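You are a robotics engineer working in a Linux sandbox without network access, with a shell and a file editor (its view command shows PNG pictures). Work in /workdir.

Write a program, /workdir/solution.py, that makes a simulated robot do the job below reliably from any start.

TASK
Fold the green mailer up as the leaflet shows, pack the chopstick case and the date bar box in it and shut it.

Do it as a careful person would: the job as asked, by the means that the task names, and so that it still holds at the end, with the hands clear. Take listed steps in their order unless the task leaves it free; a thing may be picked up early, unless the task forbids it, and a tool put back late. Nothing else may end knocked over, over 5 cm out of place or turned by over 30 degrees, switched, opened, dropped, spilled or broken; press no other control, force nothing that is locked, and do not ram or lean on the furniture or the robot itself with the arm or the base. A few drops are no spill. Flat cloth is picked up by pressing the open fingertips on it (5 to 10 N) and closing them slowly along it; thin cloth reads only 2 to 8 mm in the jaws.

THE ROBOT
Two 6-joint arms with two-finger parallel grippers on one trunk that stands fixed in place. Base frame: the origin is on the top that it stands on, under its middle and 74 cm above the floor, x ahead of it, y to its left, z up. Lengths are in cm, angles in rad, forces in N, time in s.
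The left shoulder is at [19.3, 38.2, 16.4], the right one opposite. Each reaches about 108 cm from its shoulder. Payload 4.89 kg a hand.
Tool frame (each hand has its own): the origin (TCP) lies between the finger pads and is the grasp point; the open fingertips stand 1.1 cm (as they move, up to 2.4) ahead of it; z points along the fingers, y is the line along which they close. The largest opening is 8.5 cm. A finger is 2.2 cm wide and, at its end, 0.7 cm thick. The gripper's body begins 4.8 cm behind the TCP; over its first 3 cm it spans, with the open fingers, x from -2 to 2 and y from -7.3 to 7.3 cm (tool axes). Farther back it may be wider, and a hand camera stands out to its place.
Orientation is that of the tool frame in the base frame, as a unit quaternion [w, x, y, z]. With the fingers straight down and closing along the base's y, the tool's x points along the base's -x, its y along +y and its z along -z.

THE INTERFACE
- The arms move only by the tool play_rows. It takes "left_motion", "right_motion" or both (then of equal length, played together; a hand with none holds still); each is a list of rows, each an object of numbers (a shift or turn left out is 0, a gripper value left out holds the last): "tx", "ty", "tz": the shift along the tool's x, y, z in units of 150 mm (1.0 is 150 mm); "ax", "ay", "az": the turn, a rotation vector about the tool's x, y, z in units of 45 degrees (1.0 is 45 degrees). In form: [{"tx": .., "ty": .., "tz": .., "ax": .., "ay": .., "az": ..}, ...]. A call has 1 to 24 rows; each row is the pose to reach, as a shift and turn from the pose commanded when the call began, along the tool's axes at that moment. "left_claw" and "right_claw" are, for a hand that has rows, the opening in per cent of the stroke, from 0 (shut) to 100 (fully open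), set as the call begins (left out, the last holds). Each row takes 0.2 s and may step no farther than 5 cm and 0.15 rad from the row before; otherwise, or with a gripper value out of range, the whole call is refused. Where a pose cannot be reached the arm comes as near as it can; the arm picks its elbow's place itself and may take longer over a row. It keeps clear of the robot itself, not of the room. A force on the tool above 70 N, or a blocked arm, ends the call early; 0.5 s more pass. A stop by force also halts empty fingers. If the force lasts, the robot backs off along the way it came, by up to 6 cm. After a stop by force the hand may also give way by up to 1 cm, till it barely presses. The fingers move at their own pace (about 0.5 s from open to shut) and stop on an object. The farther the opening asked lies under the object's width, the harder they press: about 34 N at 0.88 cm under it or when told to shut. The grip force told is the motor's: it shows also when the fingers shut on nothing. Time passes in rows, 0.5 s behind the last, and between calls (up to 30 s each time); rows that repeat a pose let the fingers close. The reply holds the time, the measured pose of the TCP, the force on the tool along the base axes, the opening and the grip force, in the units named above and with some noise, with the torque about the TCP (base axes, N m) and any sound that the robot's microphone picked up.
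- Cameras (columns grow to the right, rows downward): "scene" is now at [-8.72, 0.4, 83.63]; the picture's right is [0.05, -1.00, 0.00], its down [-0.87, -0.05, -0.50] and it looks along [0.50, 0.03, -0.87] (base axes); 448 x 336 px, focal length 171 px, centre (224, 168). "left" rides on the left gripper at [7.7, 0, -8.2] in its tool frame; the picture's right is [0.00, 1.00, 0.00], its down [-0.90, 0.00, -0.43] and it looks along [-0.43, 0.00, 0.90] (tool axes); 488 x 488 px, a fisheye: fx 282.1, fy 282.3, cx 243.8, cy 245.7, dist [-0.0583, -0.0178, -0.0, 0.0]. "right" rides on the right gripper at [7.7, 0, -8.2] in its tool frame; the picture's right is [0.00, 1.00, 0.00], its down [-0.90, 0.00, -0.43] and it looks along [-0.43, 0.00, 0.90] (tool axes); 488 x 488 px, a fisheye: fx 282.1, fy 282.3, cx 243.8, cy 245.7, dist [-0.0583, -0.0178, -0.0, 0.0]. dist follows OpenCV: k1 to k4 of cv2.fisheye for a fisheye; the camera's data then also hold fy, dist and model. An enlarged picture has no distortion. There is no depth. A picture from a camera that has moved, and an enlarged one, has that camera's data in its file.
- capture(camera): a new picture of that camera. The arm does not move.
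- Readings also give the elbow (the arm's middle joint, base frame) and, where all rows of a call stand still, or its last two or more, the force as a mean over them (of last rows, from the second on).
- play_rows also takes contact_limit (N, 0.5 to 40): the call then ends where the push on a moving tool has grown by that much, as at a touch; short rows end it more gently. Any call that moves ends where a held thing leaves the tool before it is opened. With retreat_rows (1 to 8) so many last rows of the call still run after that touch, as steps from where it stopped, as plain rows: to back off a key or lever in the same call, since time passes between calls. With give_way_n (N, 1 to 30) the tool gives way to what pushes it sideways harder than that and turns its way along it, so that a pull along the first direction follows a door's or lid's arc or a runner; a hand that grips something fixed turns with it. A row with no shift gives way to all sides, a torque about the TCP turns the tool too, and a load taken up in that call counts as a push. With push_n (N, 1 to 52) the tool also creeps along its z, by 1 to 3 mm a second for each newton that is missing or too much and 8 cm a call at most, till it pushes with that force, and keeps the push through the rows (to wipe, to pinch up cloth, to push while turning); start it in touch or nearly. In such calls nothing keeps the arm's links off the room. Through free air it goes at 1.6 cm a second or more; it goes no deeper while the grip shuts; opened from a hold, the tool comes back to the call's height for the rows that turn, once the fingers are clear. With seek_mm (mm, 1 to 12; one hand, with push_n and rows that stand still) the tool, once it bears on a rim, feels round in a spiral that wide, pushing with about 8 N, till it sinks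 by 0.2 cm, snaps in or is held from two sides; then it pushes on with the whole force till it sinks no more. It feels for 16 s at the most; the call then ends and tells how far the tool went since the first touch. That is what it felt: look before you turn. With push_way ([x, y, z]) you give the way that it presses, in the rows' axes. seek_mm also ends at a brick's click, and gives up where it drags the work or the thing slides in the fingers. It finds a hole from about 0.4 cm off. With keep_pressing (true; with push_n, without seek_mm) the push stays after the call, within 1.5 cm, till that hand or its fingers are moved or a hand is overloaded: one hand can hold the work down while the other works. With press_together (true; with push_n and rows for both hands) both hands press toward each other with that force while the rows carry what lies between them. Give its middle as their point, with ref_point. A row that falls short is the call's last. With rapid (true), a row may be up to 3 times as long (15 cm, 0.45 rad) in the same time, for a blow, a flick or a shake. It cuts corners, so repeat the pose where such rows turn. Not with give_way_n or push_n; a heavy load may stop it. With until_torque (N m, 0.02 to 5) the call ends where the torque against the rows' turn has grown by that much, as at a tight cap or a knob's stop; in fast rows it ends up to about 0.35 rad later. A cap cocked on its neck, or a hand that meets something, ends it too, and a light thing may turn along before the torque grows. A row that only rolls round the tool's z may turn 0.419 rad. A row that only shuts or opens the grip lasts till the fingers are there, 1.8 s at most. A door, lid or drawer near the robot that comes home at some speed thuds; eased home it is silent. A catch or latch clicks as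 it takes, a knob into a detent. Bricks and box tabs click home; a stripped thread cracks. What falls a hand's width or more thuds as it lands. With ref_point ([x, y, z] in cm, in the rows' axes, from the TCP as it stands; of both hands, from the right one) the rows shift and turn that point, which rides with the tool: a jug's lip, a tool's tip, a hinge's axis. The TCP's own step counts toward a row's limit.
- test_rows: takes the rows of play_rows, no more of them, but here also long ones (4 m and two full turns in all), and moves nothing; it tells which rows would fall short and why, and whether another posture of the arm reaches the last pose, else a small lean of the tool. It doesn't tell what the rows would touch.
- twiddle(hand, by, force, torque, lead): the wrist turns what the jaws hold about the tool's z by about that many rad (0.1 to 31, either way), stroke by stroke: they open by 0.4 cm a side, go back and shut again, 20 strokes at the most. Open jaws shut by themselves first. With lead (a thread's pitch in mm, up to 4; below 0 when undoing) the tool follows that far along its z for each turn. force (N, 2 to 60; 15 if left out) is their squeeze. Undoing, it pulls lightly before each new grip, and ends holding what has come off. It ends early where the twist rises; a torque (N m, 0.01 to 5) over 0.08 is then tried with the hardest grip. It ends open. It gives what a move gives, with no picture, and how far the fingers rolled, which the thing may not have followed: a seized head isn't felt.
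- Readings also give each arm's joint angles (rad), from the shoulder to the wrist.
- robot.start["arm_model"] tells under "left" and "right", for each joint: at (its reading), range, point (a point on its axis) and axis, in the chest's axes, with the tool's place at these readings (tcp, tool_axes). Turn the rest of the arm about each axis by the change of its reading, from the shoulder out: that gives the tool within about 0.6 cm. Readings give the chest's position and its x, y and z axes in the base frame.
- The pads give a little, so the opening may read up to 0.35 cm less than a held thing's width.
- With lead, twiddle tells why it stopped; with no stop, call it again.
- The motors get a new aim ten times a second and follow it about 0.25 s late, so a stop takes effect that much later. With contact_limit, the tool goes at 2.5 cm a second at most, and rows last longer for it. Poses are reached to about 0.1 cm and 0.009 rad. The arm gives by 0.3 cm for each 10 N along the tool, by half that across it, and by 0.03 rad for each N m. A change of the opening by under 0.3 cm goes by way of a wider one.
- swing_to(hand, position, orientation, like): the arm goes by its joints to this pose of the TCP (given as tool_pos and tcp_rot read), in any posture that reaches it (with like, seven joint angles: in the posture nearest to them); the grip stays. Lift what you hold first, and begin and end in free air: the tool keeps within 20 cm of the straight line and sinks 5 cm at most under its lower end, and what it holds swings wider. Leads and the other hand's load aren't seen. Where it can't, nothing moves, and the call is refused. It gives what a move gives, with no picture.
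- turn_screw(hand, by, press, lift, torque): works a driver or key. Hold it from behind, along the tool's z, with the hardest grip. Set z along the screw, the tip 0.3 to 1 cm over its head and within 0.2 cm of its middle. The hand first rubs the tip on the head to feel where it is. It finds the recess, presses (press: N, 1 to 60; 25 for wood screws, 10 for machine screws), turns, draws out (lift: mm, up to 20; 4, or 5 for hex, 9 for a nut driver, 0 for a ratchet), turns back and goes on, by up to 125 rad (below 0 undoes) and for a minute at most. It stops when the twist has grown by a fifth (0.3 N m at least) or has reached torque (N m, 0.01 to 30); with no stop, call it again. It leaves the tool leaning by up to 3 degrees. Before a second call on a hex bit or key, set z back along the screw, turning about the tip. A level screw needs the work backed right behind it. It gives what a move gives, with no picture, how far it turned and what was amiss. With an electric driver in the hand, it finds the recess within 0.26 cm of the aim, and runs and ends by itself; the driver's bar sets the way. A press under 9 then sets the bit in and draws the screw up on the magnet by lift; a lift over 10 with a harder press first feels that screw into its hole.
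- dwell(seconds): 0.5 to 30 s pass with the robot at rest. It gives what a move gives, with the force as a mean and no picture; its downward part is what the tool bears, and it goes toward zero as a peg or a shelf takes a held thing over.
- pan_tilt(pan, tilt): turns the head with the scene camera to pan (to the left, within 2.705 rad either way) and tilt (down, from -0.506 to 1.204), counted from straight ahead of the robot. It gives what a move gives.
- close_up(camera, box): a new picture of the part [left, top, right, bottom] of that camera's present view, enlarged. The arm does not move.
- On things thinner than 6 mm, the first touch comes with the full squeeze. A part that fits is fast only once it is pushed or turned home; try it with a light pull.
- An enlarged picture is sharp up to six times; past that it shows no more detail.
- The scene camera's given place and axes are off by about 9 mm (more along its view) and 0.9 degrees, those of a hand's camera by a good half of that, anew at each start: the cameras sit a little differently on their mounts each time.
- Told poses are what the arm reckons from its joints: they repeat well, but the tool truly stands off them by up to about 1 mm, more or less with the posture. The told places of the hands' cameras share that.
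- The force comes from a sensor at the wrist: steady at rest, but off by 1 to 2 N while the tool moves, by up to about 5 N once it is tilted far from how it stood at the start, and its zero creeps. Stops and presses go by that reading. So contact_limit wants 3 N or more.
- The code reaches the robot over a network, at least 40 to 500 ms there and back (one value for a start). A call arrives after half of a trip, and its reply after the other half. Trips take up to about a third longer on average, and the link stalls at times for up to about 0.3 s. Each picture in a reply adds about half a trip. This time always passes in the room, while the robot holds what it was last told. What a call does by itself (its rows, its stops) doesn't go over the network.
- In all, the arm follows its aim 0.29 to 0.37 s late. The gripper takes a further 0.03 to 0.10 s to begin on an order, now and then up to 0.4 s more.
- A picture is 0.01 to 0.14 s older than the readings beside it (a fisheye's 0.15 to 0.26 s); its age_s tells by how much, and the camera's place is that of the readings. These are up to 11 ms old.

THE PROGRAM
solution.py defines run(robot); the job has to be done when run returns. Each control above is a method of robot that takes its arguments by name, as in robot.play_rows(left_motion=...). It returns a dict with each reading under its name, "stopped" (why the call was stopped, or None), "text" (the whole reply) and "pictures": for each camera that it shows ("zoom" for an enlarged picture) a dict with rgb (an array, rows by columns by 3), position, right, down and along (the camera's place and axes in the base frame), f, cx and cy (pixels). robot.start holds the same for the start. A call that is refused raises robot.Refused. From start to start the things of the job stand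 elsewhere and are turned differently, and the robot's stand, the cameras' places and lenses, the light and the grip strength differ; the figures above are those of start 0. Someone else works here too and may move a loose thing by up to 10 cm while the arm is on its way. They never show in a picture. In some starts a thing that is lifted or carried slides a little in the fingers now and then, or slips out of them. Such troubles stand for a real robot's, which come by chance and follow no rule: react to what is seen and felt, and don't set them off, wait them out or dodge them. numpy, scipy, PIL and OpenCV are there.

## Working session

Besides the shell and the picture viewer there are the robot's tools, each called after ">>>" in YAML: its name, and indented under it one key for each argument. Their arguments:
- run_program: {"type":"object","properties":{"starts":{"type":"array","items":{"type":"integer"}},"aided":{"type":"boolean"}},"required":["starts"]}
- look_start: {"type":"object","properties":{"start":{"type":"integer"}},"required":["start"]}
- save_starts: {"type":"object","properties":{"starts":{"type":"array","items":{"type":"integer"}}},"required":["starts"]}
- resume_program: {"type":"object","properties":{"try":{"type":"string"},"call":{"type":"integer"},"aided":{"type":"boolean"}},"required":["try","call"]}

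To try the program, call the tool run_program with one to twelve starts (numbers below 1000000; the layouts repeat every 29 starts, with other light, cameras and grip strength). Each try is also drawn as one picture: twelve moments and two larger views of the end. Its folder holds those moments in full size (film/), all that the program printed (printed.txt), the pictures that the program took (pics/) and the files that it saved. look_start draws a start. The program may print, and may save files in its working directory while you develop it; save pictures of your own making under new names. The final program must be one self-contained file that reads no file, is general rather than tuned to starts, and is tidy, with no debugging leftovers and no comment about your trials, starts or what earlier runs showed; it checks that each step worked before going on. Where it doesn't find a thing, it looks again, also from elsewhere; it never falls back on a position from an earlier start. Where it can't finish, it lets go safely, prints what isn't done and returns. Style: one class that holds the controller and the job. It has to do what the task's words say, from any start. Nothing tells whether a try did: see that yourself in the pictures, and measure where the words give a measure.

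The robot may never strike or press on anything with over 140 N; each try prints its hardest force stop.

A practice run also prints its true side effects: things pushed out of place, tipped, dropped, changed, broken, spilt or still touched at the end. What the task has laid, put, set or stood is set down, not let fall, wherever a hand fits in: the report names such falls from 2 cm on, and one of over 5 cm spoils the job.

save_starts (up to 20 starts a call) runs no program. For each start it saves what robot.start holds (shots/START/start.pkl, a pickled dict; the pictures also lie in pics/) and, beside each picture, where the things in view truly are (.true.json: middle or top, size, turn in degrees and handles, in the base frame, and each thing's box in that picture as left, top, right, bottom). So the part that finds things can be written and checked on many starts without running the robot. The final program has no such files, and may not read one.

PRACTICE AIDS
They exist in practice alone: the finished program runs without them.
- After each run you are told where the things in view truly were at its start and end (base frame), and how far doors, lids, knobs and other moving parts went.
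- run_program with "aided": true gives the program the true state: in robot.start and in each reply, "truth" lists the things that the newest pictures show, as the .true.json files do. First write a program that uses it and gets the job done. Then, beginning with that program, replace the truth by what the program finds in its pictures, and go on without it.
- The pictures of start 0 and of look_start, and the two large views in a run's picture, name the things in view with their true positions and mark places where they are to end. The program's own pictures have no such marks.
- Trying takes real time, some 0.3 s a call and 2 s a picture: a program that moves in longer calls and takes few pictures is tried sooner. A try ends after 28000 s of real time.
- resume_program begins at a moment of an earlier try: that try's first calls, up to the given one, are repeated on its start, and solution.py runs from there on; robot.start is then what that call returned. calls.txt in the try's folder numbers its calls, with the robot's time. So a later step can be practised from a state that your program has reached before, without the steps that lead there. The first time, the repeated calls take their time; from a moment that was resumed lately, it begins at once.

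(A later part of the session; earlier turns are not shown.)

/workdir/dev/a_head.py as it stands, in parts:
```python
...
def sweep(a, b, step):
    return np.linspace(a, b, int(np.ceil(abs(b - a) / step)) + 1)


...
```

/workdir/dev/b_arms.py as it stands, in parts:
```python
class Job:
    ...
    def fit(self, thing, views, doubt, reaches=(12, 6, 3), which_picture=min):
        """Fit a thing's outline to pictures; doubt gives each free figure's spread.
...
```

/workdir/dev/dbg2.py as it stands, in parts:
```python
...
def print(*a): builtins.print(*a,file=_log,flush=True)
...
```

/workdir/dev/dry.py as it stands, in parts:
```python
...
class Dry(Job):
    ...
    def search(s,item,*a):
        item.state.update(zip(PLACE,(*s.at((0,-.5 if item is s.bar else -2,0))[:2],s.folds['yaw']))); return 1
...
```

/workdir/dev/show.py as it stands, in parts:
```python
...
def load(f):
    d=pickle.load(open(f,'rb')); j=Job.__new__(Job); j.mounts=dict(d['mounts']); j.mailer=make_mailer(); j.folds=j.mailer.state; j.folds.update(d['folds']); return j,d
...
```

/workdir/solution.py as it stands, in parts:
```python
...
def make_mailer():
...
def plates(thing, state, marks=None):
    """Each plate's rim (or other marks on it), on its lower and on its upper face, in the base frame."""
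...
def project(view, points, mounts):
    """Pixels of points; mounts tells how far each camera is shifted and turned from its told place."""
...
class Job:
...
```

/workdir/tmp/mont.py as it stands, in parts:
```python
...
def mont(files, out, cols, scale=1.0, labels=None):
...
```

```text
truly, at the end (base frame, cm): green mailer middle [36.0, 0.0, 0.2], turned 90.0 degrees; date bar box middle [32.4, 0.3, 1.3], turned 90.0 degrees; green mailer right lid wing middle [28.8, 11.7, 13.2], turned to 0.9 degrees (shut 90.0, open 0.0); green mailer left lid wing middle [28.6, -11.7, 13.2], turned to 0.1 degrees (shut 90.0, open 0.0); green mailer tuck flap middle [30.6, 0.0, 21.0], turned to 58.5 degrees (shut 90.0, open 0.0); green mailer right wall top middle [36.1, 10.0, 7.0], turned to 72.9 degrees (shut 90.0, open 0.0); green mailer left wall top middle [35.9, -10.0, 6.9], turned to 75.6 degrees (shut 90.0, open 0.0); green mailer right outer wall middle [36.1, 10.3, 3.5], turned to 89.8 degrees (shut 90.0, open 0.0); green mailer left outer wall middle [35.9, -10.4, 3.5], turned to 89.7 degrees (shut 90.0, open 0.0); green mailer left inner wall middle [35.9, -9.7, 3.7], turned to 103.6 degrees (shut 90.0, open 0.0); green mailer lid middle [28.7, 0.0, 13.1], turned to -1.4 degrees (shut 90.0, open 0.0); green mailer front wall middle [42.5, -0.1, 3.5], turned to 88.7 degrees (shut 90.0, open 0.0); green mailer back wall middle [29.4, 0.0, 3.5], turned to 86.6 degrees (shut 90.0, open 0.0)
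truly, parts that move: green mailer right front ear turns from 90 (shut) to 0 (open) degrees: -0 at the start, -10.6 to 160.3 on the way, 89.6 at the end; green mailer right inner wall turns from 90 (shut) to 0 (open) degrees: 0 at the start, 0 to 154.2 on the way, 106.3 at the end; green mailer right wall top turns from 90 (shut) to 0 (open) degrees: 0 at the start, -0.1 to 80.6 on the way, 72.9 at the end; green mailer right outer wall turns from 90 (shut) to 0 (open) degrees: 0 at the start, -0.1 to 90.4 on the way, 89.8 at the end; green mailer front wall turns from 90 (shut) to 0 (open) degrees: 0 at the start, 0 to 140.1 on the way, 88.7 at the end; green mailer left front ear turns from 90 (shut) to 0 (open) degrees: -0 at the start, -10.6 to 160.2 on the way, 89.6 at the end; green mailer left inner wall turns from 90 (shut) to 0 (open) degrees: 0 at the start, 0 to 154.2 on the way, 103.6 at the end; green mailer left wall top turns from 90 (shut) to 0 (open) degrees: 0 at the start, -0.3 to 80.5 on the way, 75.6 at the end
Stopped because a step failed again and again. Not done: fold the flap; fold in the wings; shut the lid.

start 1016: the program ran to its end; ended at 785 s after 399 calls; force stops 0; side effects: none; picture: runs/053_start1016/film.png
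truly, at the start (base frame, cm): green mailer middle [22.7, -14.8, 0.2], turned 110.0 degrees; chopstick case middle [30.6, -46.6, 1.0], turned 152.0 degrees; green mailer inside top [22.3, -14.9, 0.3], turned 110.0 degrees; date bar box middle [5.6, 18.8, 1.0], turned 151.0 degrees; green mailer front wall middle [31.8, -11.5, 0.2], turned to 0.0 degrees (shut 90.0, open 0.0); green mailer right front ear middle [27.4, 0.6, 0.2], turned to -0.0 degrees (shut 90.0, open 0.0); green mailer left front ear middle [36.1, -23.6, 0.2], turned to -0.0 degrees (shut 90.0, open 0.0); green mailer right outer wall middle [18.0, -1.9, 0.2], turned to 0.0 degrees (shut 90.0, open 0.0); green mailer right wall top middle [16.8, 1.6, 0.2], turned to 0.0 degrees (shut 90.0, open 0.0); green mailer left outer wall middle [27.4, -27.7, 0.2], turned to 0.0 degrees (shut 90.0, open 0.0); green mailer right inner wall middle [15.5, 5.0, 0.2], turned to 0.0 degrees (shut 90.0, open 0.0); green mailer left wall top middle [28.6, -31.1, 0.2], turned to 0.0 degrees (shut 90.0, open 0.0); green mailer left lid wing middle [8.4, -32.4, 0.2], turned to 0.0 degrees (shut 90.0, open 0.0); mug middle [-22.5, -62.0, 4.8], turned 78.0 degrees; green mailer left inner wall middle [29.8, -34.5, 0.2], turned to 0.0 degrees (shut 90.0, open 0.0); green mailer left back ear middle [18.0, -30.2, 0.2], turned to 0.0 degrees (shut 90.0, open 0.0)
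truly, at the end (base frame, cm): green mailer right wall top middle [31.1, 10.1, 6.8], turned to 91.0 degrees (shut 90.0, open 0.0); green mailer left wall top middle [30.0, -9.9, 6.8], turned to 91.3 degrees (shut 90.0, open 0.0); green mailer right outer wall middle [31.2, 10.5, 3.5], turned to 89.6 degrees (shut 90.0, open 0.0); green mailer right lid wing middle [30.9, 9.4, 4.1], turned to 88.1 degrees (shut 90.0, open 0.0); green mailer right inner wall middle [31.1, 9.8, 3.5], turned to 89.4 degrees (shut 90.0, open 0.0); green mailer left outer wall middle [29.9, -10.2, 3.5], turned to 89.6 degrees (shut 90.0, open 0.0); green mailer left lid wing middle [29.8, -9.1, 4.1], turned to 88.1 degrees (shut 90.0, open 0.0); green mailer left inner wall middle [30.0, -9.6, 3.5], turned to 89.1 degrees (shut 90.0, open 0.0); green mailer lid middle [30.4, 0.1, 6.6], turned to 92.5 degrees (shut 90.0, open 0.0); green mailer front wall middle [37.0, -0.3, 3.5], turned to 88.7 degrees (shut 90.0, open 0.0); green mailer tuck flap middle [36.6, -0.2, 3.4], turned to 87.0 degrees (shut 90.0, open 0.0); green mailer back wall middle [24.1, 0.5, 3.5], turned to 89.7 degrees (shut 90.0, open 0.0)
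truly, parts that move: green mailer front wall turns from 90 (shut) to 0 (open) degrees: 0 at the start, 0 to 140.7 on the way, 88.7 at the end; green mailer right front ear turns from 90 (shut) to 0 (open) degrees: -0 at the start, -12 to 159.1 on the way, 89.5 at the end; green mailer left front ear turns from 90 (shut) to 0 (open) degrees: -0 at the start, -12 to 160.1 on the way, 89.5 at the end; green mailer right outer wall turns from 90 (shut) to 0 (open) degrees: 0 at the start, -0.1 to 90.5 on the way, 89.6 at the end; green mailer right wall top turns from 90 (shut) to 0 (open) degrees: 0 at the start, 0 to 97 on the way, 91 at the end; green mailer left outer wall turns from 90 (shut) to 0 (open) degrees: 0 at the start, -0.1 to 90.5 on the way, 89.6 at the end; green mailer right inner wall turns from 90 (shut) to 0 (open) degrees: 0 at the start, 0 to 154.2 on the way, 89.4 at the end; green mailer left wall top turns from 90 (shut) to 0 (open) degrees: 0 at the start, -0.1 to 97 on the way, 91.3 at the end

start 1017: the program ran to its end; ended at 878 s after 405 calls; force stops 0; side effects: none; picture: runs/053_start1017/film.png
truly, at the start (base frame, cm): green mailer middle [24.6, -4.5, 0.2], turned 110.0 degrees; chopstick case middle [22.0, -38.6, 1.0], turned -6.0 degrees; green mailer inside top [24.2, -4.6, 0.3], turned 110.0 degrees; date bar box middle [8.9, 26.8, 1.0], turned 23.0 degrees; green mailer front wall middle [33.7, -1.3, 0.2], turned to 0.0 degrees (shut 90.0, open 0.0); green mailer right front ear middle [29.3, 10.8, 0.2], turned to -0.0 degrees (shut 90.0, open 0.0); green mailer left front ear middle [37.9, -13.4, 0.2], turned to -0.0 degrees (shut 90.0, open 0.0)
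truly, at the end (base frame, cm): green mailer right wall top middle [33.8, 10.1, 6.9], turned to 90.4 degrees (shut 90.0, open 0.0); green mailer left wall top middle [32.4, -9.9, 6.9], turned to 90.0 degrees (shut 90.0, open 0.0); green mailer left front ear middle [35.9, -10.2, 3.4], turned to 89.6 degrees (shut 90.0, open 0.0); green mailer right outer wall middle [33.8, 10.4, 3.5], turned to 89.6 degrees (shut 90.0, open 0.0); green mailer right lid wing middle [33.3, 9.4, 4.1], turned to 88.1 degrees (shut 90.0, open 0.0); green mailer right inner wall middle [33.8, 9.7, 3.5], turned to 90.0 degrees (shut 90.0, open 0.0); green mailer left outer wall middle [32.3, -10.3, 3.5], turned to 89.6 degrees (shut 90.0, open 0.0); green mailer left lid wing middle [32.0, -9.2, 4.1], turned to 88.1 degrees (shut 90.0, open 0.0); green mailer left inner wall middle [32.4, -9.6, 3.6], turned to 90.4 degrees (shut 90.0, open 0.0); green mailer lid middle [32.6, 0.1, 6.6], turned to 94.7 degrees (shut 90.0, open 0.0); green mailer front wall middle [39.5, -0.4, 3.5], turned to 88.8 degrees (shut 90.0, open 0.0); green mailer tuck flap middle [39.0, -0.3, 3.4], turned to 84.6 degrees (shut 90.0, open 0.0); green mailer back wall middle [26.5, 0.5, 3.5], turned to 87.4 degrees (shut 90.0, open 0.0)
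truly, parts that move: green mailer front wall turns from 90 (shut) to 0 (open) degrees: 0 at the start, 0 to 140.5 on the way, 88.8 at the end; green mailer right front ear turns from 90 (shut) to 0 (open) degrees: -0 at the start, -11.5 to 159.7 on the way, 89.5 at the end; green mailer left front ear turns from 90 (shut) to 0 (open) degrees: -0 at the start, -11.5 to 159 on the way, 89.6 at the end; green mailer left inner wall turns from 90 (shut) to 0 (open) degrees: 0 at the start, 0 to 154.2 on the way, 90.4 at the end; green mailer left wall top turns from 90 (shut) to 0 (open) degrees: 0 at the start, 0 to 95.1 on the way, 90 at the end; green mailer left outer wall turns from 90 (shut) to 0 (open) degrees: 0 at the start, -0.1 to 90.5 on the way, 89.6 at the end; green mailer left back ear turns from 90 (shut) to 0 (open) degrees: 0 at the start, 0 to 158 on the way, 89.6 at the end; green mailer right inner wall turns from 90 (shut) to 0 (open) degrees: 0 at the start, 0 to 154.2 on the way, 90 at the end

start 1018: the program ran to its end; ended at 858 s after 432 calls; force stops 0; side effects: none; picture: runs/053_start1018/film.png
truly, at the start (base frame, cm): green mailer middle [18.8, -2.7, 0.2], turned 117.0 degrees; chopstick case middle [22.5, -37.9, 1.0], turned 79.0 degrees; green mailer inside top [18.4, -2.9, 0.3], turned 117.0 degrees; date bar box middle [15.7, 28.4, 1.0], turned -5.0 degrees; green mailer front wall middle [27.5, 1.6, 0.2], turned to 0.0 degrees (shut 90.0, open 0.0); green mailer left front ear middle [33.1, -9.9, 0.2], turned to -0.0 degrees (shut 90.0, open 0.0)
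truly, at the end (base frame, cm): green mailer right wall top middle [31.5, 10.1, 6.9], turned to 89.8 degrees (shut 90.0, open 0.0); green mailer left wall top middle [30.5, -9.9, 6.9], turned to 89.9 degrees (shut 90.0, open 0.0); green mailer right outer wall middle [31.5, 10.4, 3.5], turned to 89.6 degrees (shut 90.0, open 0.0); green mailer right lid wing middle [31.1, 9.4, 4.1], turned to 88.1 degrees (shut 90.0, open 0.0); green mailer right inner wall middle [31.5, 9.8, 3.6], turned to 90.5 degrees (shut 90.0, open 0.0); green mailer left outer wall middle [30.4, -10.2, 3.5], turned to 89.6 degrees (shut 90.0, open 0.0); green mailer left lid wing middle [30.1, -9.2, 4.1], turned to 88.1 degrees (shut 90.0, open 0.0); green mailer left inner wall middle [30.5, -9.6, 3.6], turned to 90.4 degrees (shut 90.0, open 0.0); green mailer lid middle [30.6, 0.1, 6.6], turned to 93.7 degrees (shut 90.0, open 0.0); green mailer front wall middle [37.3, -0.2, 3.5], turned to 90.3 degrees (shut 90.0, open 0.0); green mailer tuck flap middle [36.9, -0.2, 3.4], turned to 85.7 degrees (shut 90.0, open 0.0); green mailer back wall middle [24.5, 0.4, 3.5], turned to 88.4 degrees (shut 90.0, open 0.0)
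truly, parts that move: green mailer front wall turns from 90 (shut) to 0 (open) degrees: 0 at the start, 0 to 139.6 on the way, 90.3 at the end; green mailer left front ear turns from 90 (shut) to 0 (open) degrees: -0 at the start, -9.6 to 159.3 on the way, 89.5 at the end; green mailer left inner wall turns from 90 (shut) to 0 (open) degrees: 0 at the start, 0 to 154.2 on the way, 90.4 at the end; green mailer left wall top turns from 90 (shut) to 0 (open) degrees: 0 at the start, 0 to 95.1 on the way, 89.9 at the end; green mailer left outer wall turns from 90 (shut) to 0 (open) degrees: 0 at the start, -0.1 to 90.4 on the way, 89.6 at the end; green mailer right front ear turns from 90 (shut) to 0 (open) degrees: -0 at the start, -9.6 to 159.4 on the way, 89.6 at the end; green mailer left back ear turns from 90 (shut) to 0 (open) degrees: 0 at the start, 0 to 157.5 on the way, 89.5 at the end; green mailer right wall top turns from 90 (shut) to 0 (open) degrees: 0 at the start, 0 to 95.1 on the way, 89.8 at the end

start 1019: the program ran to its end; ended at 811 s after 448 calls; force stops 0; side effects: none; picture: runs/053_start1019/film.png
truly, at the start (base frame, cm): green mailer middle [25.6, 5.9, 0.2], turned 100.0 degrees; chopstick case middle [24.5, -31.5, 1.0], turned 32.0 degrees; green mailer inside top [25.2, 5.8, 0.3], turned 100.0 degrees; date bar box middle [26.3, 36.0, 1.0], turned 27.0 degrees; green mailer left front ear middle [37.2, -5.2, 0.2], turned to -0.0 degrees (shut 90.0, open 0.0); green mailer left inner wall middle [29.1, -14.9, 0.2], turned to 0.0 degrees (shut 90.0, open 0.0); green mailer left wall top middle [28.5, -11.3, 0.2], turned to 0.0 degrees (shut 90.0, open 0.0); green mailer left outer wall middle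 [27.9, -7.7, 0.2], turned to 0.0 degrees (shut 90.0, open 0.0); green mailer front wall middle [35.2, 7.5, 0.2], turned to 0.0 degrees (shut 90.0, open 0.0); green mailer right front ear middle [32.9, 20.1, 0.2], turned to -0.0 degrees (shut 90.0, open 0.0)
truly, at the end (base frame, cm): green mailer right wall top middle [33.0, 10.0, 6.9], turned to 90.3 degrees (shut 90.0, open 0.0); green mailer left wall top middle [31.6, -9.9, 6.9], turned to 90.3 degrees (shut 90.0, open 0.0); green mailer left front ear middle [35.1, -10.2, 3.4], turned to 89.6 degrees (shut 90.0, open 0.0); green mailer right outer wall middle [33.0, 10.4, 3.5], turned to 89.6 degrees (shut 90.0, open 0.0); green mailer right lid wing middle [32.5, 9.3, 4.1], turned to 88.1 degrees (shut 90.0, open 0.0); green mailer right inner wall middle [33.0, 9.7, 3.5], turned to 90.1 degrees (shut 90.0, open 0.0); green mailer left outer wall middle [31.6, -10.3, 3.5], turned to 89.6 degrees (shut 90.0, open 0.0); green mailer left lid wing middle [31.2, -9.2, 4.1], turned to 88.1 degrees (shut 90.0, open 0.0); green mailer left inner wall middle [31.6, -9.6, 3.5], turned to 90.1 degrees (shut 90.0, open 0.0); green mailer lid middle [31.8, 0.1, 6.6], turned to 94.5 degrees (shut 90.0, open 0.0); green mailer front wall middle [38.7, -0.4, 3.5], turned to 89.4 degrees (shut 90.0, open 0.0); green mailer tuck flap middle [38.2, -0.4, 3.4], turned to 84.7 degrees (shut 90.0, open 0.0); green mailer back wall middle [25.8, 0.5, 3.5], turned to 87.6 degrees (shut 90.0, open 0.0)
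truly, parts that move: green mailer left front ear turns from 90 (shut) to 0 (open) degrees: -0 at the start, -11.7 to 160.7 on the way, 89.6 at the end; green mailer left inner wall turns from 90 (shut) to 0 (open) degrees: 0 at the start, 0 to 154.2 on the way, 90.1 at the end; green mailer left wall top turns from 90 (shut) to 0 (open) degrees: 0 at the start, 0 to 95.4 on the way, 90.3 at the end; green mailer left outer wall turns from 90 (shut) to 0 (open) degrees: 0 at the start, -0.1 to 90.4 on the way, 89.6 at the end; green mailer front wall turns from 90 (shut) to 0 (open) degrees: 0 at the start, 0 to 140.6 on the way, 89.4 at the end; green mailer right front ear turns from 90 (shut) to 0 (open) degrees: -0 at the start, -11.7 to 159.8 on the way, 89.6 at the end; green mailer right inner wall turns from 90 (shut) to 0 (open) degrees: 0 at the start, 0 to 154.2 on the way, 90.1 at the end; green mailer right wall top turns from 90 (shut) to 0 (open) degrees: 0 at the start, -0.1 to 95.4 on the way, 90.3 at the end

start 1020: the program ran to its end; ended at 963 s after 487 calls; force stops 0; side effects: none; picture: runs/053_start1020/film.png
truly, at the start (base frame, cm): green mailer middle [26.4, -10.4, 0.2], turned 99.0 degrees; chopstick case middle [20.2, -43.5, 1.0], turned -30.0 degrees; green mailer inside top [26.0, -10.5, 0.3], turned 99.0 degrees; date bar box middle [16.0, 25.9, 1.0], turned 117.0 degrees; green mailer front wall middle [36.0, -8.9, 0.2], turned to 0.0 degrees (shut 90.0, open 0.0); green mailer right front ear middle [33.9, 3.8, 0.2], turned to -0.0 degrees (shut 90.0, open 0.0); green mailer left front ear middle [37.8, -21.6, 0.2], turned to -0.0 degrees (shut 90.0, open 0.0); green mailer right outer wall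 middle [24.2, 3.1, 0.2], turned to 0.0 degrees (shut 90.0, open 0.0); green mailer right wall top middle [23.7, 6.8, 0.2], turned to 0.0 degrees (shut 90.0, open 0.0); green mailer right inner wall middle [23.1, 10.4, 0.2], turned to 0.0 degrees (shut 90.0, open 0.0); green mailer left outer wall middle [28.5, -23.9, 0.2], turned to 0.0 degrees (shut 90.0, open 0.0); green mailer left inner wall middle [29.6, -31.2, 0.2], turned to 0.0 degrees (shut 90.0, open 0.0); green mailer left wall top middle [29.0, -27.6, 0.2], turned to 0.0 degrees (shut 90.0, open 0.0); green mailer right back ear middle [14.9, 0.8, 0.2], turned to 0.0 degrees (shut 90.0, open 0.0); green mailer back wall middle [16.7, -11.9, 0.2], turned to -0.0 degrees (shut 90.0, open 0.0); mug middle [-22.5, -62.0, 4.8], turned 78.0 degrees
truly, at the end (base frame, cm): green mailer middle [36.4, 0.0, 0.2], turned 90.0 degrees; chopstick case middle [38.1, -0.2, 1.3], turned -89.0 degrees; date bar box middle [32.9, 0.0, 1.3], turned -87.0 degrees; green mailer left lid wing middle [29.0, -11.7, 13.1], turned to 0.1 degrees (shut 90.0, open 0.0); green mailer right lid wing middle [29.0, 11.7, 13.2], turned to 0.9 degrees (shut 90.0, open 0.0); green mailer tuck flap middle [30.8, 0.0, 21.0], turned to 58.9 degrees (shut 90.0, open 0.0); green mailer right wall top middle [36.4, 10.0, 7.0], turned to 71.9 degrees (shut 90.0, open 0.0); green mailer left wall top middle [36.4, -10.0, 6.9], turned to 81.4 degrees (shut 90.0, open 0.0); green mailer left outer wall middle [36.4, -10.4, 3.5], turned to 89.6 degrees (shut 90.0, open 0.0); green mailer right outer wall middle [36.4, 10.3, 3.5], turned to 89.8 degrees (shut 90.0, open 0.0); green mailer right inner wall middle [36.4, 9.6, 3.8], turned to 107.2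 degrees (shut 90.0, open 0.0); green mailer left inner wall middle [36.4, -9.7, 3.7], turned to 97.9 degrees (shut 90.0, open 0.0); green mailer lid middle [29.0, 0.0, 13.1], turned to -1.4 degrees (shut 90.0, open 0.0); green mailer front wall middle [42.9, 0.0, 3.5], turned to 88.4 degrees (shut 90.0, open 0.0); green mailer back wall middle [29.8, 0.0, 3.5], turned to 86.2 degrees (shut 90.0, open 0.0)
truly, parts that move: green mailer front wall turns from 90 (shut) to 0 (open) degrees: 0 at the start, 0 to 139.7 on the way, 88.4 at the end; green mailer right front ear turns from 90 (shut) to 0 (open) degrees: -0 at the start, -9.9 to 158.7 on the way, 89.6 at the end; green mailer left front ear turns from 90 (shut) to 0 (open) degrees: -0 at the start, -9.9 to 158.6 on the way, 89.6 at the end; green mailer right outer wall turns from 90 (shut) to 0 (open) degrees: 0 at the start, -0.1 to 90.5 on the way, 89.8 at the end; green mailer right wall top turns from 90 (shut) to 0 (open) degrees: 0 at the start, -0.1 to 80.7 on the way, 71.9 at the end; green mailer right inner wall turns from 90 (shut) to 0 (open) degrees: 0 at the start, 0 to 154.2 on the way, 107.2 at the end; green mailer left outer wall turns from 90 (shut) to 0 (open) degrees: 0 at the start, -0.1 to 90.4 on the way, 89.6 at the end; green mailer left inner wall turns from 90 (shut) to 0 (open) degrees: 0 at the start, 0 to 154.2 on the way, 97.9 at the end
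Stopped because a step failed again and again. Not done: fold the flap; fold in the wings; shut the lid.

start 1030: the program ran to its end; ended at 804 s after 471 calls; force stops 0; side effects: none; picture: runs/053_start1030/film.png
truly, at the start (base frame, cm): green mailer middle [10.0, -17.4, 0.2], turned -99.0 degrees; chopstick case middle [23.6, 12.8, 1.0], turned -168.0 degrees; green mailer inside top [10.4, -17.4, 0.3], turned -99.0 degrees; date bar box middle [19.9, -43.7, 1.0], turned 68.0 degrees; green mailer left lid wing middle [31.1, -8.9, 0.2], turned to 0.0 degrees (shut 90.0, open 0.0); leaflet middle [53.7, -24.9, 13.3], turned -94.0 degrees; green mailer left back ear middle [21.6, -6.2, 0.2], turned to 0.0 degrees (shut 90.0, open 0.0); green mailer tuck flap middle [38.3, -21.9, 0.2], turned to -0.0 degrees (shut 90.0, open 0.0); green mailer lid middle [29.1, -20.4, 0.2], turned to -0.0 degrees (shut 90.0, open 0.0); green mailer back wall middle [19.7, -18.9, 0.2], turned to -0.0 degrees (shut 90.0, open 0.0); green mailer left inner wall middle [13.3, 3.4, 0.2], turned to 0.0 degrees (shut 90.0, open 0.0); green mailer left wall top middle [12.8, -0.2, 0.2], turned to 0.0 degrees (shut 90.0, open 0.0); green mailer left outer wall middle [12.2, -3.8, 0.2], turned to 0.0 degrees (shut 90.0, open 0.0); lid middle [57.5, -111.0, 10.7], turned -102.0 degrees
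truly, at the end (base frame, cm): green mailer left wall top middle [29.3, -10.0, 6.9], turned to 90.2 degrees (shut 90.0, open 0.0); green mailer right wall top middle [28.2, 10.0, 6.9], turned to 90.3 degrees (shut 90.0, open 0.0); green mailer left outer wall middle [29.3, -10.3, 3.5], turned to 89.6 degrees (shut 90.0, open 0.0); green mailer left lid wing middle [28.8, -9.3, 4.1], turned to 88.1 degrees (shut 90.0, open 0.0); green mailer left inner wall middle [29.3, -9.7, 3.6], turned to 90.2 degrees (shut 90.0, open 0.0); green mailer right outer wall middle [28.2, 10.3, 3.5], turned to 89.6 degrees (shut 90.0, open 0.0); green mailer right lid wing middle [27.8, 9.2, 4.1], turned to 88.1 degrees (shut 90.0, open 0.0); green mailer right inner wall middle [28.2, 9.7, 3.5], turned to 90.1 degrees (shut 90.0, open 0.0); leaflet middle [53.7, -24.9, 13.3], turned -94.0 degrees; green mailer lid middle [28.3, 0.0, 6.6], turned to 94.4 degrees (shut 90.0, open 0.0); green mailer front wall middle [35.1, 0.3, 3.5], turned to 90.2 degrees (shut 90.0, open 0.0); green mailer tuck flap middle [34.7, 0.3, 3.4], turned to 84.9 degrees (shut 90.0, open 0.0); green mailer back wall middle [22.2, -0.4, 3.5], turned to 87.7 degrees (shut 90.0, open 0.0); mug middle [57.5, 37.0, 4.8], turned -102.0 degrees
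truly, parts that move: green mailer left lid wing turns from 90 (shut) to 0 (open) degrees: 0 at the start, -5.1 to 95.4 on the way, 88.1 at the end; green mailer left back ear turns from 90 (shut) to 0 (open) degrees: 0 at the start, 0 to 150.6 on the way, 89.5 at the end; green mailer tuck flap turns from 90 (shut) to 0 (open) degrees: -0 at the start, -1.1 to 107.8 on the way, 84.9 at the end; green mailer lid turns from 90 (shut) to 0 (open) degrees: -0 at the start, -0.2 to 96 on the way, 94.4 at the end; green mailer back wall turns from 90 (shut) to 0 (open) degrees: -0 at the start, -0 to 125.2 on the way, 87.7 at the end; green mailer left inner wall turns from 90 (shut) to 0 (open) degrees: 0 at the start, 0 to 154.2 on the way, 90.2 at the end; green mailer left wall top turns from 90 (shut) to 0 (open) degrees: 0 at the start, -0.1 to 95.5 on the way, 90.2 at the end; green mailer left outer wall turns from 90 (shut) to 0 (open) degrees: 0 at the start, -0.1 to 90.4 on the way, 89.6 at the end

start 1038: the program ran to its end; ended at 58 s after 44 calls; force stops 0; side effects: none; picture: runs/053_start1038/film.png
truly, at the start (base frame, cm): green mailer middle [11.6, -23.3, 0.2], turned -94.0 degrees; chopstick case middle [20.3, 17.4, 1.0], turned 71.0 degrees; green mailer inside top [11.9, -23.4, 0.3], turned -94.0 degrees; date bar box middle [25.2, -52.0, 1.0], turned 32.0 degrees; leaflet middle [55.1, -20.4, 13.3], turned -89.0 degrees; green mailer left lid wing middle [31.8, -13.1, 0.2], turned to 0.0 degrees (shut 90.0, open 0.0); green mailer tuck flap middle [40.0, -25.4, 0.2], turned to -0.0 degrees (shut 90.0, open 0.0); green mailer lid middle [30.8, -24.8, 0.2], turned to -0.0 degrees (shut 90.0, open 0.0)
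truly, at the end (base frame, cm): green mailer middle [11.6, -23.3, 0.2], turned -94.0 degrees; chopstick case middle [20.3, 17.4, 1.0], turned 71.0 degrees; green mailer inside top [11.9, -23.4, 0.3], turned -94.0 degrees; date bar box middle [25.2, -52.0, 1.0], turned 32.0 degrees; leaflet middle [55.1, -20.4, 13.3], turned -89.0 degrees; green mailer tuck flap middle [40.0, -25.4, 0.2], turned to -0.0 degrees (shut 90.0, open 0.0); green mailer lid middle [30.8, -24.8, 0.2], turned to -0.0 degrees (shut 90.0, open 0.0); green mailer left lid wing middle [31.8, -13.1, 0.2], turned to 0.0 degrees (shut 90.0, open 0.0); green mailer right lid wing middle [30.1, -36.4, 0.2], turned to 0.0 degrees (shut 90.0, open 0.0); green mailer back wall middle [21.3, -24.1, 0.2], turned to -0.0 degrees (shut 90.0, open 0.0); green mailer left back ear middle [22.1, -11.2, 0.2], turned to 0.0 degrees (shut 90.0, open 0.0); mug middle [57.5, 37.0, 4.8], turned -102.0 degrees; green mailer right back ear middle [20.2, -36.9, 0.2], turned to 0.0 degrees (shut 90.0, open 0.0); green mailer left outer wall middle [12.6, -9.7, 0.2], turned to 0.0 degrees (shut 90.0, open 0.0); green mailer left wall top middle [12.8, -6.0, 0.2], turned to 0.0 degrees (shut 90.0, open 0.0); green mailer right outer wall middle [10.5, -37.0, 0.2], turned to 0.0 degrees (shut 90.0, open 0.0)
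truly, parts that move: green mailer left lid wing turns from 90 (shut) to 0 (open) degrees: 0 at the start, 0 to 0 on the way, 0 at the end; green mailer tuck flap turns from 90 (shut) to 0 (open) degrees: -0 at the start, -0 to -0 on the way, -0 at the end; green mailer lid turns from 90 (shut) to 0 (open) degrees: -0 at the start, -0 to -0 on the way, -0 at the end; green mailer right lid wing turns from 90 (shut) to 0 (open) degrees: 0 at the start, 0 to 0 on the way, 0 at the end; green mailer back wall turns from 90 (shut) to 0 (open) degrees: -0 at the start, -0 to -0 on the way, -0 at the end; green mailer right back ear turns from 90 (shut) to 0 (open) degrees: 0 at the start, 0 to 0 on the way, 0 at the end; green mailer left back ear turns from 90 (shut) to 0 (open) degrees: 0 at the start, 0 to 0 on the way, 0 at the end; green mailer right outer wall turns from 90 (shut) to 0 (open) degrees: 0 at the start, 0 to 0 on the way, 0 at the end
Stopped because the flat mailer was not found. Not done: clear the bench; fold up the front and the back wall; fold in two ears; fold in two ears; crease a side wall; roll a side wall over its ears; crease a side wall; roll a side wall over its ears; pack the date bar box; pack the chopstick case; fold the flap; fold in the wings; shut the lid.

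start 1040: the program ran to its end; ended at 1014 s after 449 calls; force stops 0; side effects: none; picture: runs/053_start1040/film.png
truly, at the start (base frame, cm): green mailer middle [12.1, 18.0, 0.2], turned -99.0 degrees; chopstick case middle [28.0, 48.7, 1.0], turned 2.0 degrees; green mailer inside top [12.4, 18.0, 0.3], turned -99.0 degrees; date bar box middle [28.9, -9.3, 1.0], turned -10.0 degrees; leaflet middle [54.8, 12.0, 13.3], turned -92.0 degrees; green mailer tuck flap middle [40.3, 13.6, 0.2], turned to -0.0 degrees (shut 90.0, open 0.0); green mailer right lid wing middle [29.4, 3.5, 0.2], turned to 0.0 degrees (shut 90.0, open 0.0); green mailer lid middle [31.2, 15.0, 0.2], turned to -0.0 degrees (shut 90.0, open 0.0); green mailer right back ear middle [19.6, 3.8, 0.2], turned to 0.0 degrees (shut 90.0, open 0.0); green mailer left lid wing middle [33.1, 26.6, 0.2], turned to 0.0 degrees (shut 90.0, open 0.0); green mailer back wall middle [21.7, 16.5, 0.2], turned to -0.0 degrees (shut 90.0, open 0.0)
truly, at the end (base frame, cm): green mailer right wall top middle [29.3, 10.1, 6.9], turned to 90.0 degrees (shut 90.0, open 0.0); green mailer left wall top middle [28.1, -9.9, 6.9], turned to 89.9 degrees (shut 90.0, open 0.0); green mailer right outer wall middle [29.3, 10.4, 3.5], turned to 89.6 degrees (shut 90.0, open 0.0); green mailer right lid wing middle [28.8, 9.3, 4.1], turned to 88.1 degrees (shut 90.0, open 0.0); green mailer right inner wall middle [29.3, 9.7, 3.6], turned to 90.4 degrees (shut 90.0, open 0.0); green mailer left outer wall middle [28.1, -10.3, 3.5], turned to 89.6 degrees (shut 90.0, open 0.0); green mailer left lid wing middle [27.7, -9.2, 4.1], turned to 88.1 degrees (shut 90.0, open 0.0); green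 mailer left inner wall middle [28.2, -9.6, 3.6], turned to 90.5 degrees (shut 90.0, open 0.0); leaflet middle [54.8, 12.0, 13.3], turned -92.0 degrees; green mailer front wall middle [35.1, -0.3, 3.5], turned to 90.1 degrees (shut 90.0, open 0.0); green mailer lid middle [28.3, 0.1, 6.6], turned to 94.5 degrees (shut 90.0, open 0.0); green mailer tuck flap middle [34.7, -0.3, 3.4], turned to 84.8 degrees (shut 90.0, open 0.0); green mailer back wall middle [22.2, 0.4, 3.5], turned to 87.6 degrees (shut 90.0, open 0.0); chocolate bar middle [57.5, -41.0, 0.7], turned -78.0 degrees
truly, parts that move: green mailer tuck flap turns from 90 (shut) to 0 (open) degrees: -0 at the start, -0.7 to 107.2 on the way, 84.8 at the end; green mailer right lid wing turns from 90 (shut) to 0 (open) degrees: 0 at the start, -4 to 96.1 on the way, 88.1 at the end; green mailer lid turns from 90 (shut) to 0 (open) degrees: -0 at the start, -0.2 to 96.4 on the way, 94.5 at the end; green mailer right back ear turns from 90 (shut) to 0 (open) degrees: 0 at the start, 0 to 150.2 on the way, 89.5 at the end; green mailer left lid wing turns from 90 (shut) to 0 (open) degrees: 0 at the start, -4.1 to 95.5 on the way, 88.1 at the end; green mailer back wall turns from 90 (shut) to 0 (open) degrees: -0 at the start, -0 to 125.7 on the way, 87.6 at the end; green mailer left back ear turns from 90 (shut) to 0 (open) degrees: 0 at the start, 0 to 149.3 on the way, 89.6 at the end; green mailer left wall top turns from 90 (shut) to 0 (open) degrees: 0 at the start, -0.2 to 95.1 on the way, 89.9 at the end
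```

```bash
cd /workdir; ls runs/053_start1015/pics | tail -24; ls runs/053_start1020/pics | tail -12; ls runs/053_start1038/pics; cat tmp/mont.py; cat dev/dbg2.py | head -120
```

```text
477_zoom.json
477_zoom.png
498_zoom.json
498_zoom.png
499_left.json
499_left.png
500_right.json
500_right.png
502_zoom.json
502_zoom.png
514_zoom.json
514_zoom.png
515_left.json
515_left.png
516_right.json
516_right.png
518_zoom.json
518_zoom.png
538_zoom.json
538_zoom.png
540_left.json
540_left.png
541_right.json
541_right.png
507_left.json
507_left.png
508_right.json
508_right.png
510_zoom.json
510_zoom.png
532_zoom.json
532_zoom.png
533_left.json
533_left.png
534_right.json
534_right.png
000_left.json
000_left.png
000_right.json
000_right.png
000_scene.json
000_scene.png
005_left.json
005_left.png
006_right.json
006_right.png
010_left.json
010_left.png
011_right.json
011_right.png
013_left.json
013_left.png
014_right.json
014_right.png
015_scene.json
015_scene.png
016_zoom.json
016_zoom.png
018_left.json
018_left.png
019_right.json
019_right.png
023_left.json
023_left.png
024_right.json
024_right.png
026_left.json
026_left.png
027_right.json
027_right.png
028_scene.json
028_scene.png
029_zoom.json
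029_zoom.png
031_left.json
031_left.png
032_right.json
032_right.png
036_left.json
036_left.png
037_right.json
037_right.png
039_left.json
039_left.png
040_right.json
040_right.png
041_scene.json
041_scene.png
042_zoom.json
042_zoom.png
import sys, numpy as np
from PIL import Image, ImageDraw
def mont(files, out, cols, scale=1.0, labels=None):
    ims=[Image.open(f).convert('RGB') if isinstance(f,str) else Image.fromarray(f) for f in files]
    ims=[i.resize((int(i.width*scale),int(i.height*scale)),Image.LANCZOS) for i in ims]
    w=max(i.width for i in ims);h=max(i.height for i in ims)
    rows=(len(ims)+cols-1)//cols
    M=Image.new('RGB',(w*cols,h*rows))
    d=ImageDraw.Draw(M)
    for k,i in enumerate(ims):
        M.paste(i,((k%cols)*w,(k//cols)*h))
        d.text(((k%cols)*w+3,(k//cols)*h+3),labels[k] if labels else (files[k][-28:] if isinstance(files[k],str) else str(k)),fill=(255,255,0))
    M.save(out)
if __name__=='__main__':
    mont(sys.argv[4:],sys.argv[1],int(sys.argv[2]),float(sys.argv[3]))

import os, builtins, pickle, traceback
np.set_printoptions(precision=2,suppress=True,linewidth=220)
_log=open('log.txt','w')
def print(*a): builtins.print(*a,file=_log,flush=True)
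START=int(os.getcwd().split('start')[-1].split('_')[0]) if 'start' in os.getcwd() else -1
NAMES={'front':'front wall','back':'back wall','lid':'lid','flap':'tuck flap'}
for _s,_n in ((1,'right'),(-1,'left')):
    for _k,_v in (('front ear','front ear'),('back ear','back ear'),('wing','lid wing'),('outer','outer wall'),('top','wall top'),('inner','inner wall')): NAMES[_k,_s]=_n+' '+_v
def short(k): return k if isinstance(k,str) else ''.join(w[0] for w in k[0].split())+'+-'[k[1]<0]
class Dbg(Job):
    aided=False; keep=True
    def __init__(s,robot,resume=None):
        s.aided='truth' in robot.start
        if resume:
            robot.start.update(robot.dwell(seconds=0.5)); robot.start.setdefault('pictures',{'scene':None}); robot.start['pictures'].setdefault('scene',None); robot.start['arm_model']=resume['model']
        super().__init__(robot); s.T={}; s.n=0; s.calls=0
        s.resume=resume; s.k=0; s.upto=99
        if resume:
            s.mounts=resume['mounts']; s.folds.update(resume['folds']); s.head=s.snap('scene'); s.bar.state.update(resume['bar']); s.case.state.update(resume['case'])
            s.far_edge=resume['front']; s.bench=resume['benches']; s.k=resume['k']; s.bar.side,s.case.side=resume['sides']
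    def survey(s):
        if not s.resume: super().survey(); s.save()
    def steps(s): return list(super().steps())[s.k:s.upto]
    def do(s,action,wanted):
        super().do(action,wanted); s.k+=1; s.save()
    def save(s):
        fl=lambda d:{k:float(v) for k,v in d.items()}
        print('-- %d done t=%.1f'%(s.k,s.reply['clock']))
        open('state_%d.txt'%s.k,'w').write(repr(dict(model=s.model,mounts=fl(s.mounts),folds=fl(s.folds),front=float(s.far_edge),bar=fl(s.bar.state),case=fl(s.case.state),k=s.k,sides=(s.bar.side,s.case.side),
            benches={k:tuple(map(float,b)) for k,b in s.bench.items()})))
    def glanced(s,agreed,moved):
        if agreed<0.8 or moved>0.5: print('GLANCE t=%.0f ag %.2f moved %.1f'%(s.reply['clock'],agreed,moved),s.merr(),s.counts,' '.join('%s:%.0f/%.0f'%(short(k),s.folds[k],v) for k,v in s.true().items() if abs(v-s.folds[k])>7))
    def troubled(s,e):
        print('TROUBLE t=%.0f'%s.reply['clock'],[f.name+':%d'%f.lineno for f in traceback.extract_tb(e.__traceback__)][1:]); s.f('left'); s.f('right'); s.tell()
    def note(s,stopped,short):
        if stopped and 'changed by as much' not in stopped: print('STOP',stopped[:110])
        known=('clock','stopped','text','pictures','truth','chest','head pan','left_','right_','left joints','right joints')
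        for k,v in s.reply.items():
            if not k.startswith(known+('stops so far','hardest press')): print('  !!',k[:60],str(v)[:160])
    def got(s,r):
        if s.reply['clock']!=getattr(s,'tT',None): s.T={}
        s.tT=s.reply['clock']; s.T.update({t['name'].replace('green mailer ',''):t for t in r.get('truth',[])})
        t=s.T.get('leaflet')
        if t:
            old=getattr(s,'leaf',t['centre']); s.leaf=t['centre']
            if old!=s.leaf: print('!! LEAFLET t=%.0f'%s.tT,old,s.leaf)
    def true(s): return {k:s.T[n]['now'] for k,n in NAMES.items() if n in s.T and 'now' in s.T[n]}
    def merr(s):
        m=s.T.get('green mailer')
        return 'err %s%s'%((s.local(np.array(m['centre']))[:2]*-1).round(2),'%.1f'%wrap(s.folds['yaw']-m['yaw'])+(' tilt %d'%m['tilt'] if m['tilt'] else '')) if m else ''
    def its(s): return ' '.join('%s %s %d%s'%(n[0],s.local(np.array(t['centre'])).round(1),wrap(t['yaw']-s.folds['yaw'],180),' tilt%d'%t['tilt'] if t.get('tilt') else '') for n,t in s.T.items() if n in ('chopstick case','date bar box') and np.abs(s.local(np.array(t['centre'])))[0]<14)
    def tell(s,cam='scene'):
        if not s.aided or QUIET: return
        s.snap(cam); print('  t=%.0f'%s.reply['clock'],s.merr(),' '.join('%s:%.0f'%(short(k),v) for k,v in s.true().items() if abs(v-s.folds[k])>4),s.its())
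    def dump(s,kind,**d):
        s.n+=1
        if s.keep:
            d['views']=[{k:v for k,v in x.items() if k!='shades'} for x in d['views']]
            pickle.dump(dict(d,mounts=s.mounts,T=s.T,folds=dict(s.folds)),open('%s%02d.pkl'%(kind,s.n),'wb'))
    def looked(s,views,believed,creases,agreed,lost):
        s.dump('look',views=views,believed=dict(believed),creases=creases); tr=s.true()
        print('LOOK%d t=%.0f'%(s.n,s.reply['clock']),'%.1f %.1f %.1f'%tuple(s.folds[k] for k in PLACE),s.merr(),'ag %.2f'%agreed,'LOST'*lost,s.counts[-3:],' '.join('%s:%.0f/%s'%(short(k),s.folds[k],'%.0f'%tr[k] if k in tr else '') for k in NAMES if k in creases or abs(tr.get(k,s.folds[k])-s.folds[k])>5),s.its())
    def found(s,item,views,tag):
        s.dump('item',views=views,item=item.name,state=dict(item.state)); t=s.T.get(item.name[4:]); st=item.state
        print('ITEM%d t=%.0f'%(s.n,s.reply['clock']),item.colour,tag,'%.1f %.1f %.0f'%(st['x'],st['y'],st['yaw']),'err %.2f %.2f %.1f'%(st['x']-t['centre'][0],st['y']-t['centre'][1],wrap(st['yaw']-t['yaw'],180)) if t else '',s.counts)
    def f(s,h,tag=''):
        p,R=s.pose(h); w=s.opening(h)
        print(tag,h[0],s.local(p+R@tip(w)).round(1),'F',s.push(h).round(0),'w',w)
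QUIET=False
def run(robot):
    b=Dbg(robot,RESUME)
    try: main(b,robot); print('END t=%.0f'%b.reply['clock'])
    except Exception as e:
        print('FAILED',repr(e),[f.name+':%d'%f.lineno for f in traceback.extract_tb(e.__traceback__)][1:]); b.f('left'); b.f('right'); b.tell()
RESUME=None
```

View /workdir/runs/053_start1038/film.png

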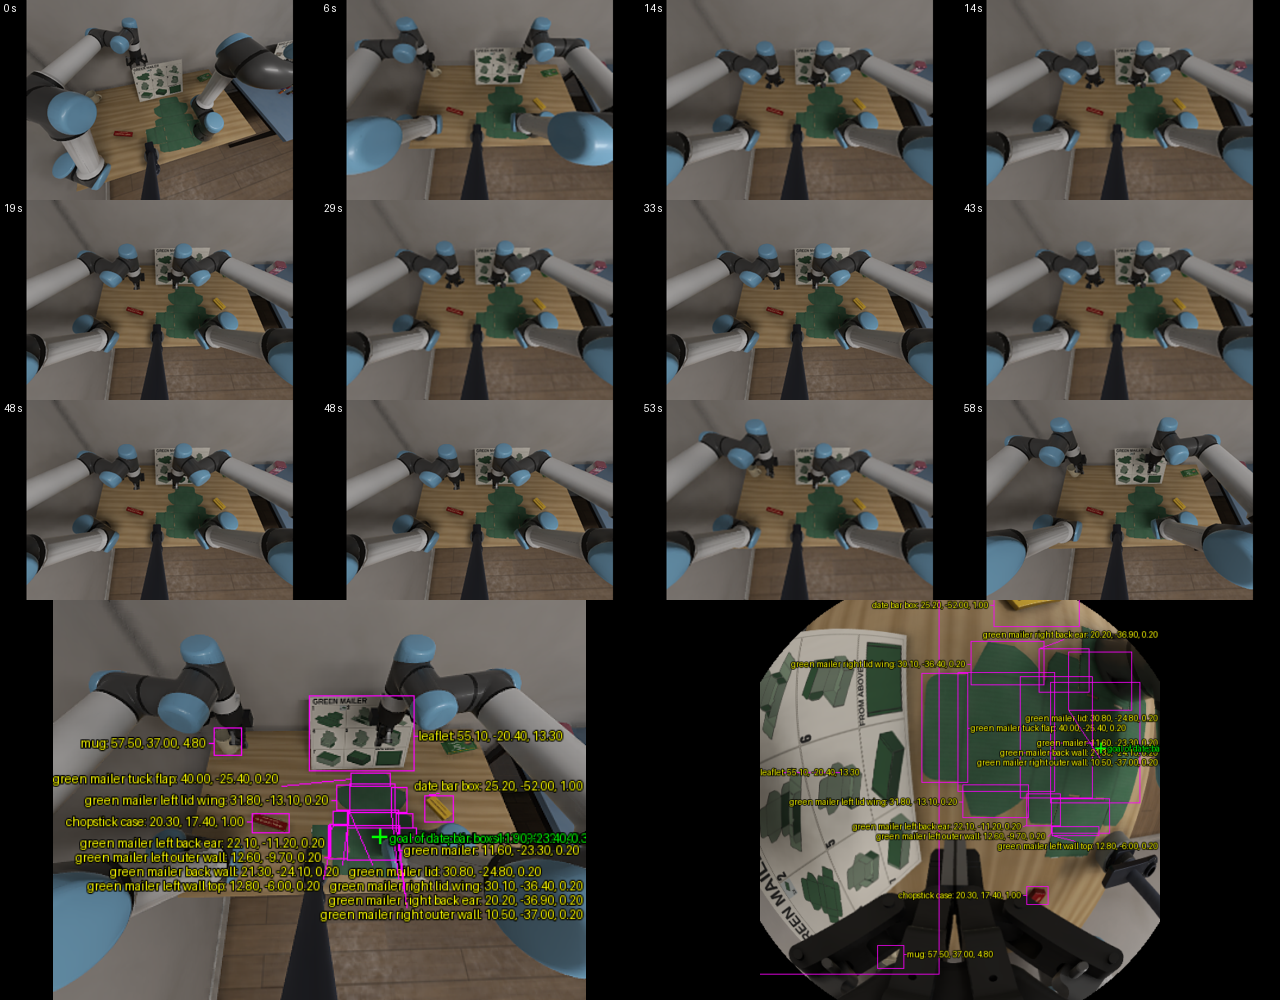

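```bash
cd /workdir && cat runs/053_start1038/pics/016_zoom.json | head -c 900; echo; cat runs/053_start1038/pics/005_left.json | head -c 900; echo; cat dev/show.py | head -50; cat > tmp/off.py <<'E'
import sys,glob,json,pickle,numpy as np,importlib.util,cv2
from PIL import Image
sys.path.insert(0,'/workdir/tmp')
from mont import mont
def load_sol(path='/workdir/solution.py'):
    spec=importlib.util.spec_from_file_location('S',path); S=importlib.util.module_from_spec(spec); spec.loader.exec_module(S); return S
def view(f):
    c=json.load(open(f[:-3]+'json')); c['rgb']=np.array(Image.open(f).convert('RGB'))
    name=f.split('_')[-1][:-4]; c['camera']='scene' if name=='zoom' else name; c['position']=np.array(c['position'],float); c['file']=f
    return c
def job(S):
    J=S.Job.__new__(S.Job)
    J.mounts={(camera,k):0.0 for camera in ('scene',*S.HANDS) for k in range(6)}
    J.mailer=S.make_mailer(); J.folds=J.mailer.state
    return J
def draw(S,J,v,state=None,thing=None):
    im=v['rgb'].copy(); thing=thing or J.mailer
    for face in S.plates(thing,state or thing.state):
        px=S.project(v,face,J.mounts)[1]
        cv2.polylines(im,[np.int32(np.clip(px,-3000,3000)*16)],True,(255,0,255),1,cv2.LINE_AA,4)
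    return im
E
```

```text
{"position": [-9.52, 0.01, 82.93], "right": [0.0012, -1.0, 0.0], "down": [-0.9129, -0.0011, -0.4082], "along": [0.4082, 0.0005, -0.9129], "f": 524.6, "cx": 86.2, "cy": 89.0, "age_s": 0.027}
{"position": [36.8, 12.94, 30.13], "right": [-0.0016, -1.0, 0.0007], "down": [-0.9016, 0.0017, 0.4326], "along": [-0.4326, 0.0001, -0.9016], "f": 282.1, "cx": 243.8, "cy": 245.7, "fy": 282.3, "dist": [-0.0583, -0.0178, -0.0, 0.0], "model": "fisheye", "age_s": 0.216}
import sys,pickle,numpy as np
sys.path.insert(0,'/workdir/dev'); sys.path.insert(0,'/workdir/tmp'); import build; from mont import mont
exec(build.final())
np.set_printoptions(precision=2,suppress=True,linewidth=200)
def load(f):
    d=pickle.load(open(f,'rb')); j=Job.__new__(Job); j.mounts=dict(d['mounts']); j.mailer=make_mailer(); j.folds=j.mailer.state; j.folds.update(d['folds']); return j,d
def overlay(j,view,thing=None):
    thing=thing or j.mailer; im=view['rgb'].copy()
    which,spots,normals=outline_marks(view,plates(thing,thing.state),j.mounts); found,sp,den=find_edges(view,thing.colour,spots,normals,3)
    for s,f,d in zip(spots,found,den): cv2.circle(im,tuple(np.int32(s+.5)),1,(255,255,255) if f else (255,0,0) if d else (0,0,255),-1)
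    own,gr=shades(view,thing.colour); m=np.uint8(np.dstack([gr*160,own*255,own*0]))
    return im,m
```

```bash
cd /workdir && cat > tmp/o38.py <<'E'
exec(open('/workdir/tmp/off.py').read())
S=load_sol(); np.set_printoptions(precision=2,suppress=True,linewidth=200)
D='/workdir/runs/053_start1038/pics/'
fs=sorted(glob.glob(D+'*.png'))[3:]
J=job(S); out=[]
for k in range(3):
    vs=[view(f) for f in fs[8*k:8*k+8]]
    J.mounts=dict.fromkeys(J.mounts,0.0); J.head=vs[6]
    sc=J.search(J.mailer,[J.head],S.sweep(2,44,2),S.sweep(-40,40,2),range(-90,270,6))
    print('search',sc,[J.folds[k] for k in S.PLACE])
    views=vs[:6]+[vs[7]]
    a=J.fit(J.mailer,views[-1:],{"x":3,"y":3,"yaw":6}); print(a,[J.folds[k] for k in S.PLACE])
    doubt={"x":3,"y":3,"yaw":4,**{key:0.8 if key[0]=='scene' else 0.4 for key in J.mounts}}
    a=J.fit(J.mailer,views,doubt,(28,14,8,4,3),list_:=lambda l,default: l); print(np.array(a),[J.folds[k] for k in S.PLACE]); print(np.array(list(J.mounts.values())).reshape(3,6))
    if k==0:
        for v in views+[J.head]:
            out.append(draw(S,J,v))
mont(out,'/workdir/tmp/m.png',4,0.8)
E
python3 tmp/o38.py
```

```text
search 0.6427465 [np.float64(18.0), np.float64(-16.0), 144]
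0.1693548387096774 [np.float64(18.867525458570313), np.float64(-15.395682051847043), np.float64(144.2665330154364)]
[0.2  0.17 0.21 0.16 0.26 0.19 0.2 ] [np.float64(20.995553633625484), np.float64(-17.02122800467412), np.float64(144.26562501438087)]
[[-0.19  0.41 -2.17  0.19  0.93 -0.82]
 [ 0.77 -0.33  0.75  0.08  0.47 -0.74]
 [ 0.4  -0.28 -1.09  0.16 -0.02  0.14]]
search 0.6462323 [np.float64(18.0), np.float64(-16.0), 144]
0.14754098360655737 [np.float64(18.80613532480156), np.float64(-15.393498616049396), np.float64(144.33224756044496)]
[0.23 0.16 0.23 0.15 0.25 0.18 0.18] [np.float64(20.97659217852191), np.float64(-17.041942328336294), np.float64(144.29556000820503)]
[[-0.2   0.36 -2.28  0.16  0.92 -0.97]
 [ 0.69 -0.37  0.63  0.03  0.5  -0.67]
 [ 0.35 -0.33 -1.14  0.06  0.05  0.22]]
search 0.64616424 [np.float64(18.0), np.float64(-16.0), 144]
0.1522633744855967 [np.float64(18.834057972441016), np.float64(-15.397525049617757), np.float64(144.33534043749435)]
[0.22 0.18 0.23 0.17 0.26 0.16 0.19] [np.float64(21.196334124131116), np.float64(-17.09026722416662), np.float64(143.69367356254108)]
[[-0.22  0.18 -2.2   0.28  1.   -0.41]
 [ 0.7  -0.24  0.7   0.19  0.5  -0.62]
 [ 0.3  -0.18 -1.34  0.17  0.11  0.16]]
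```

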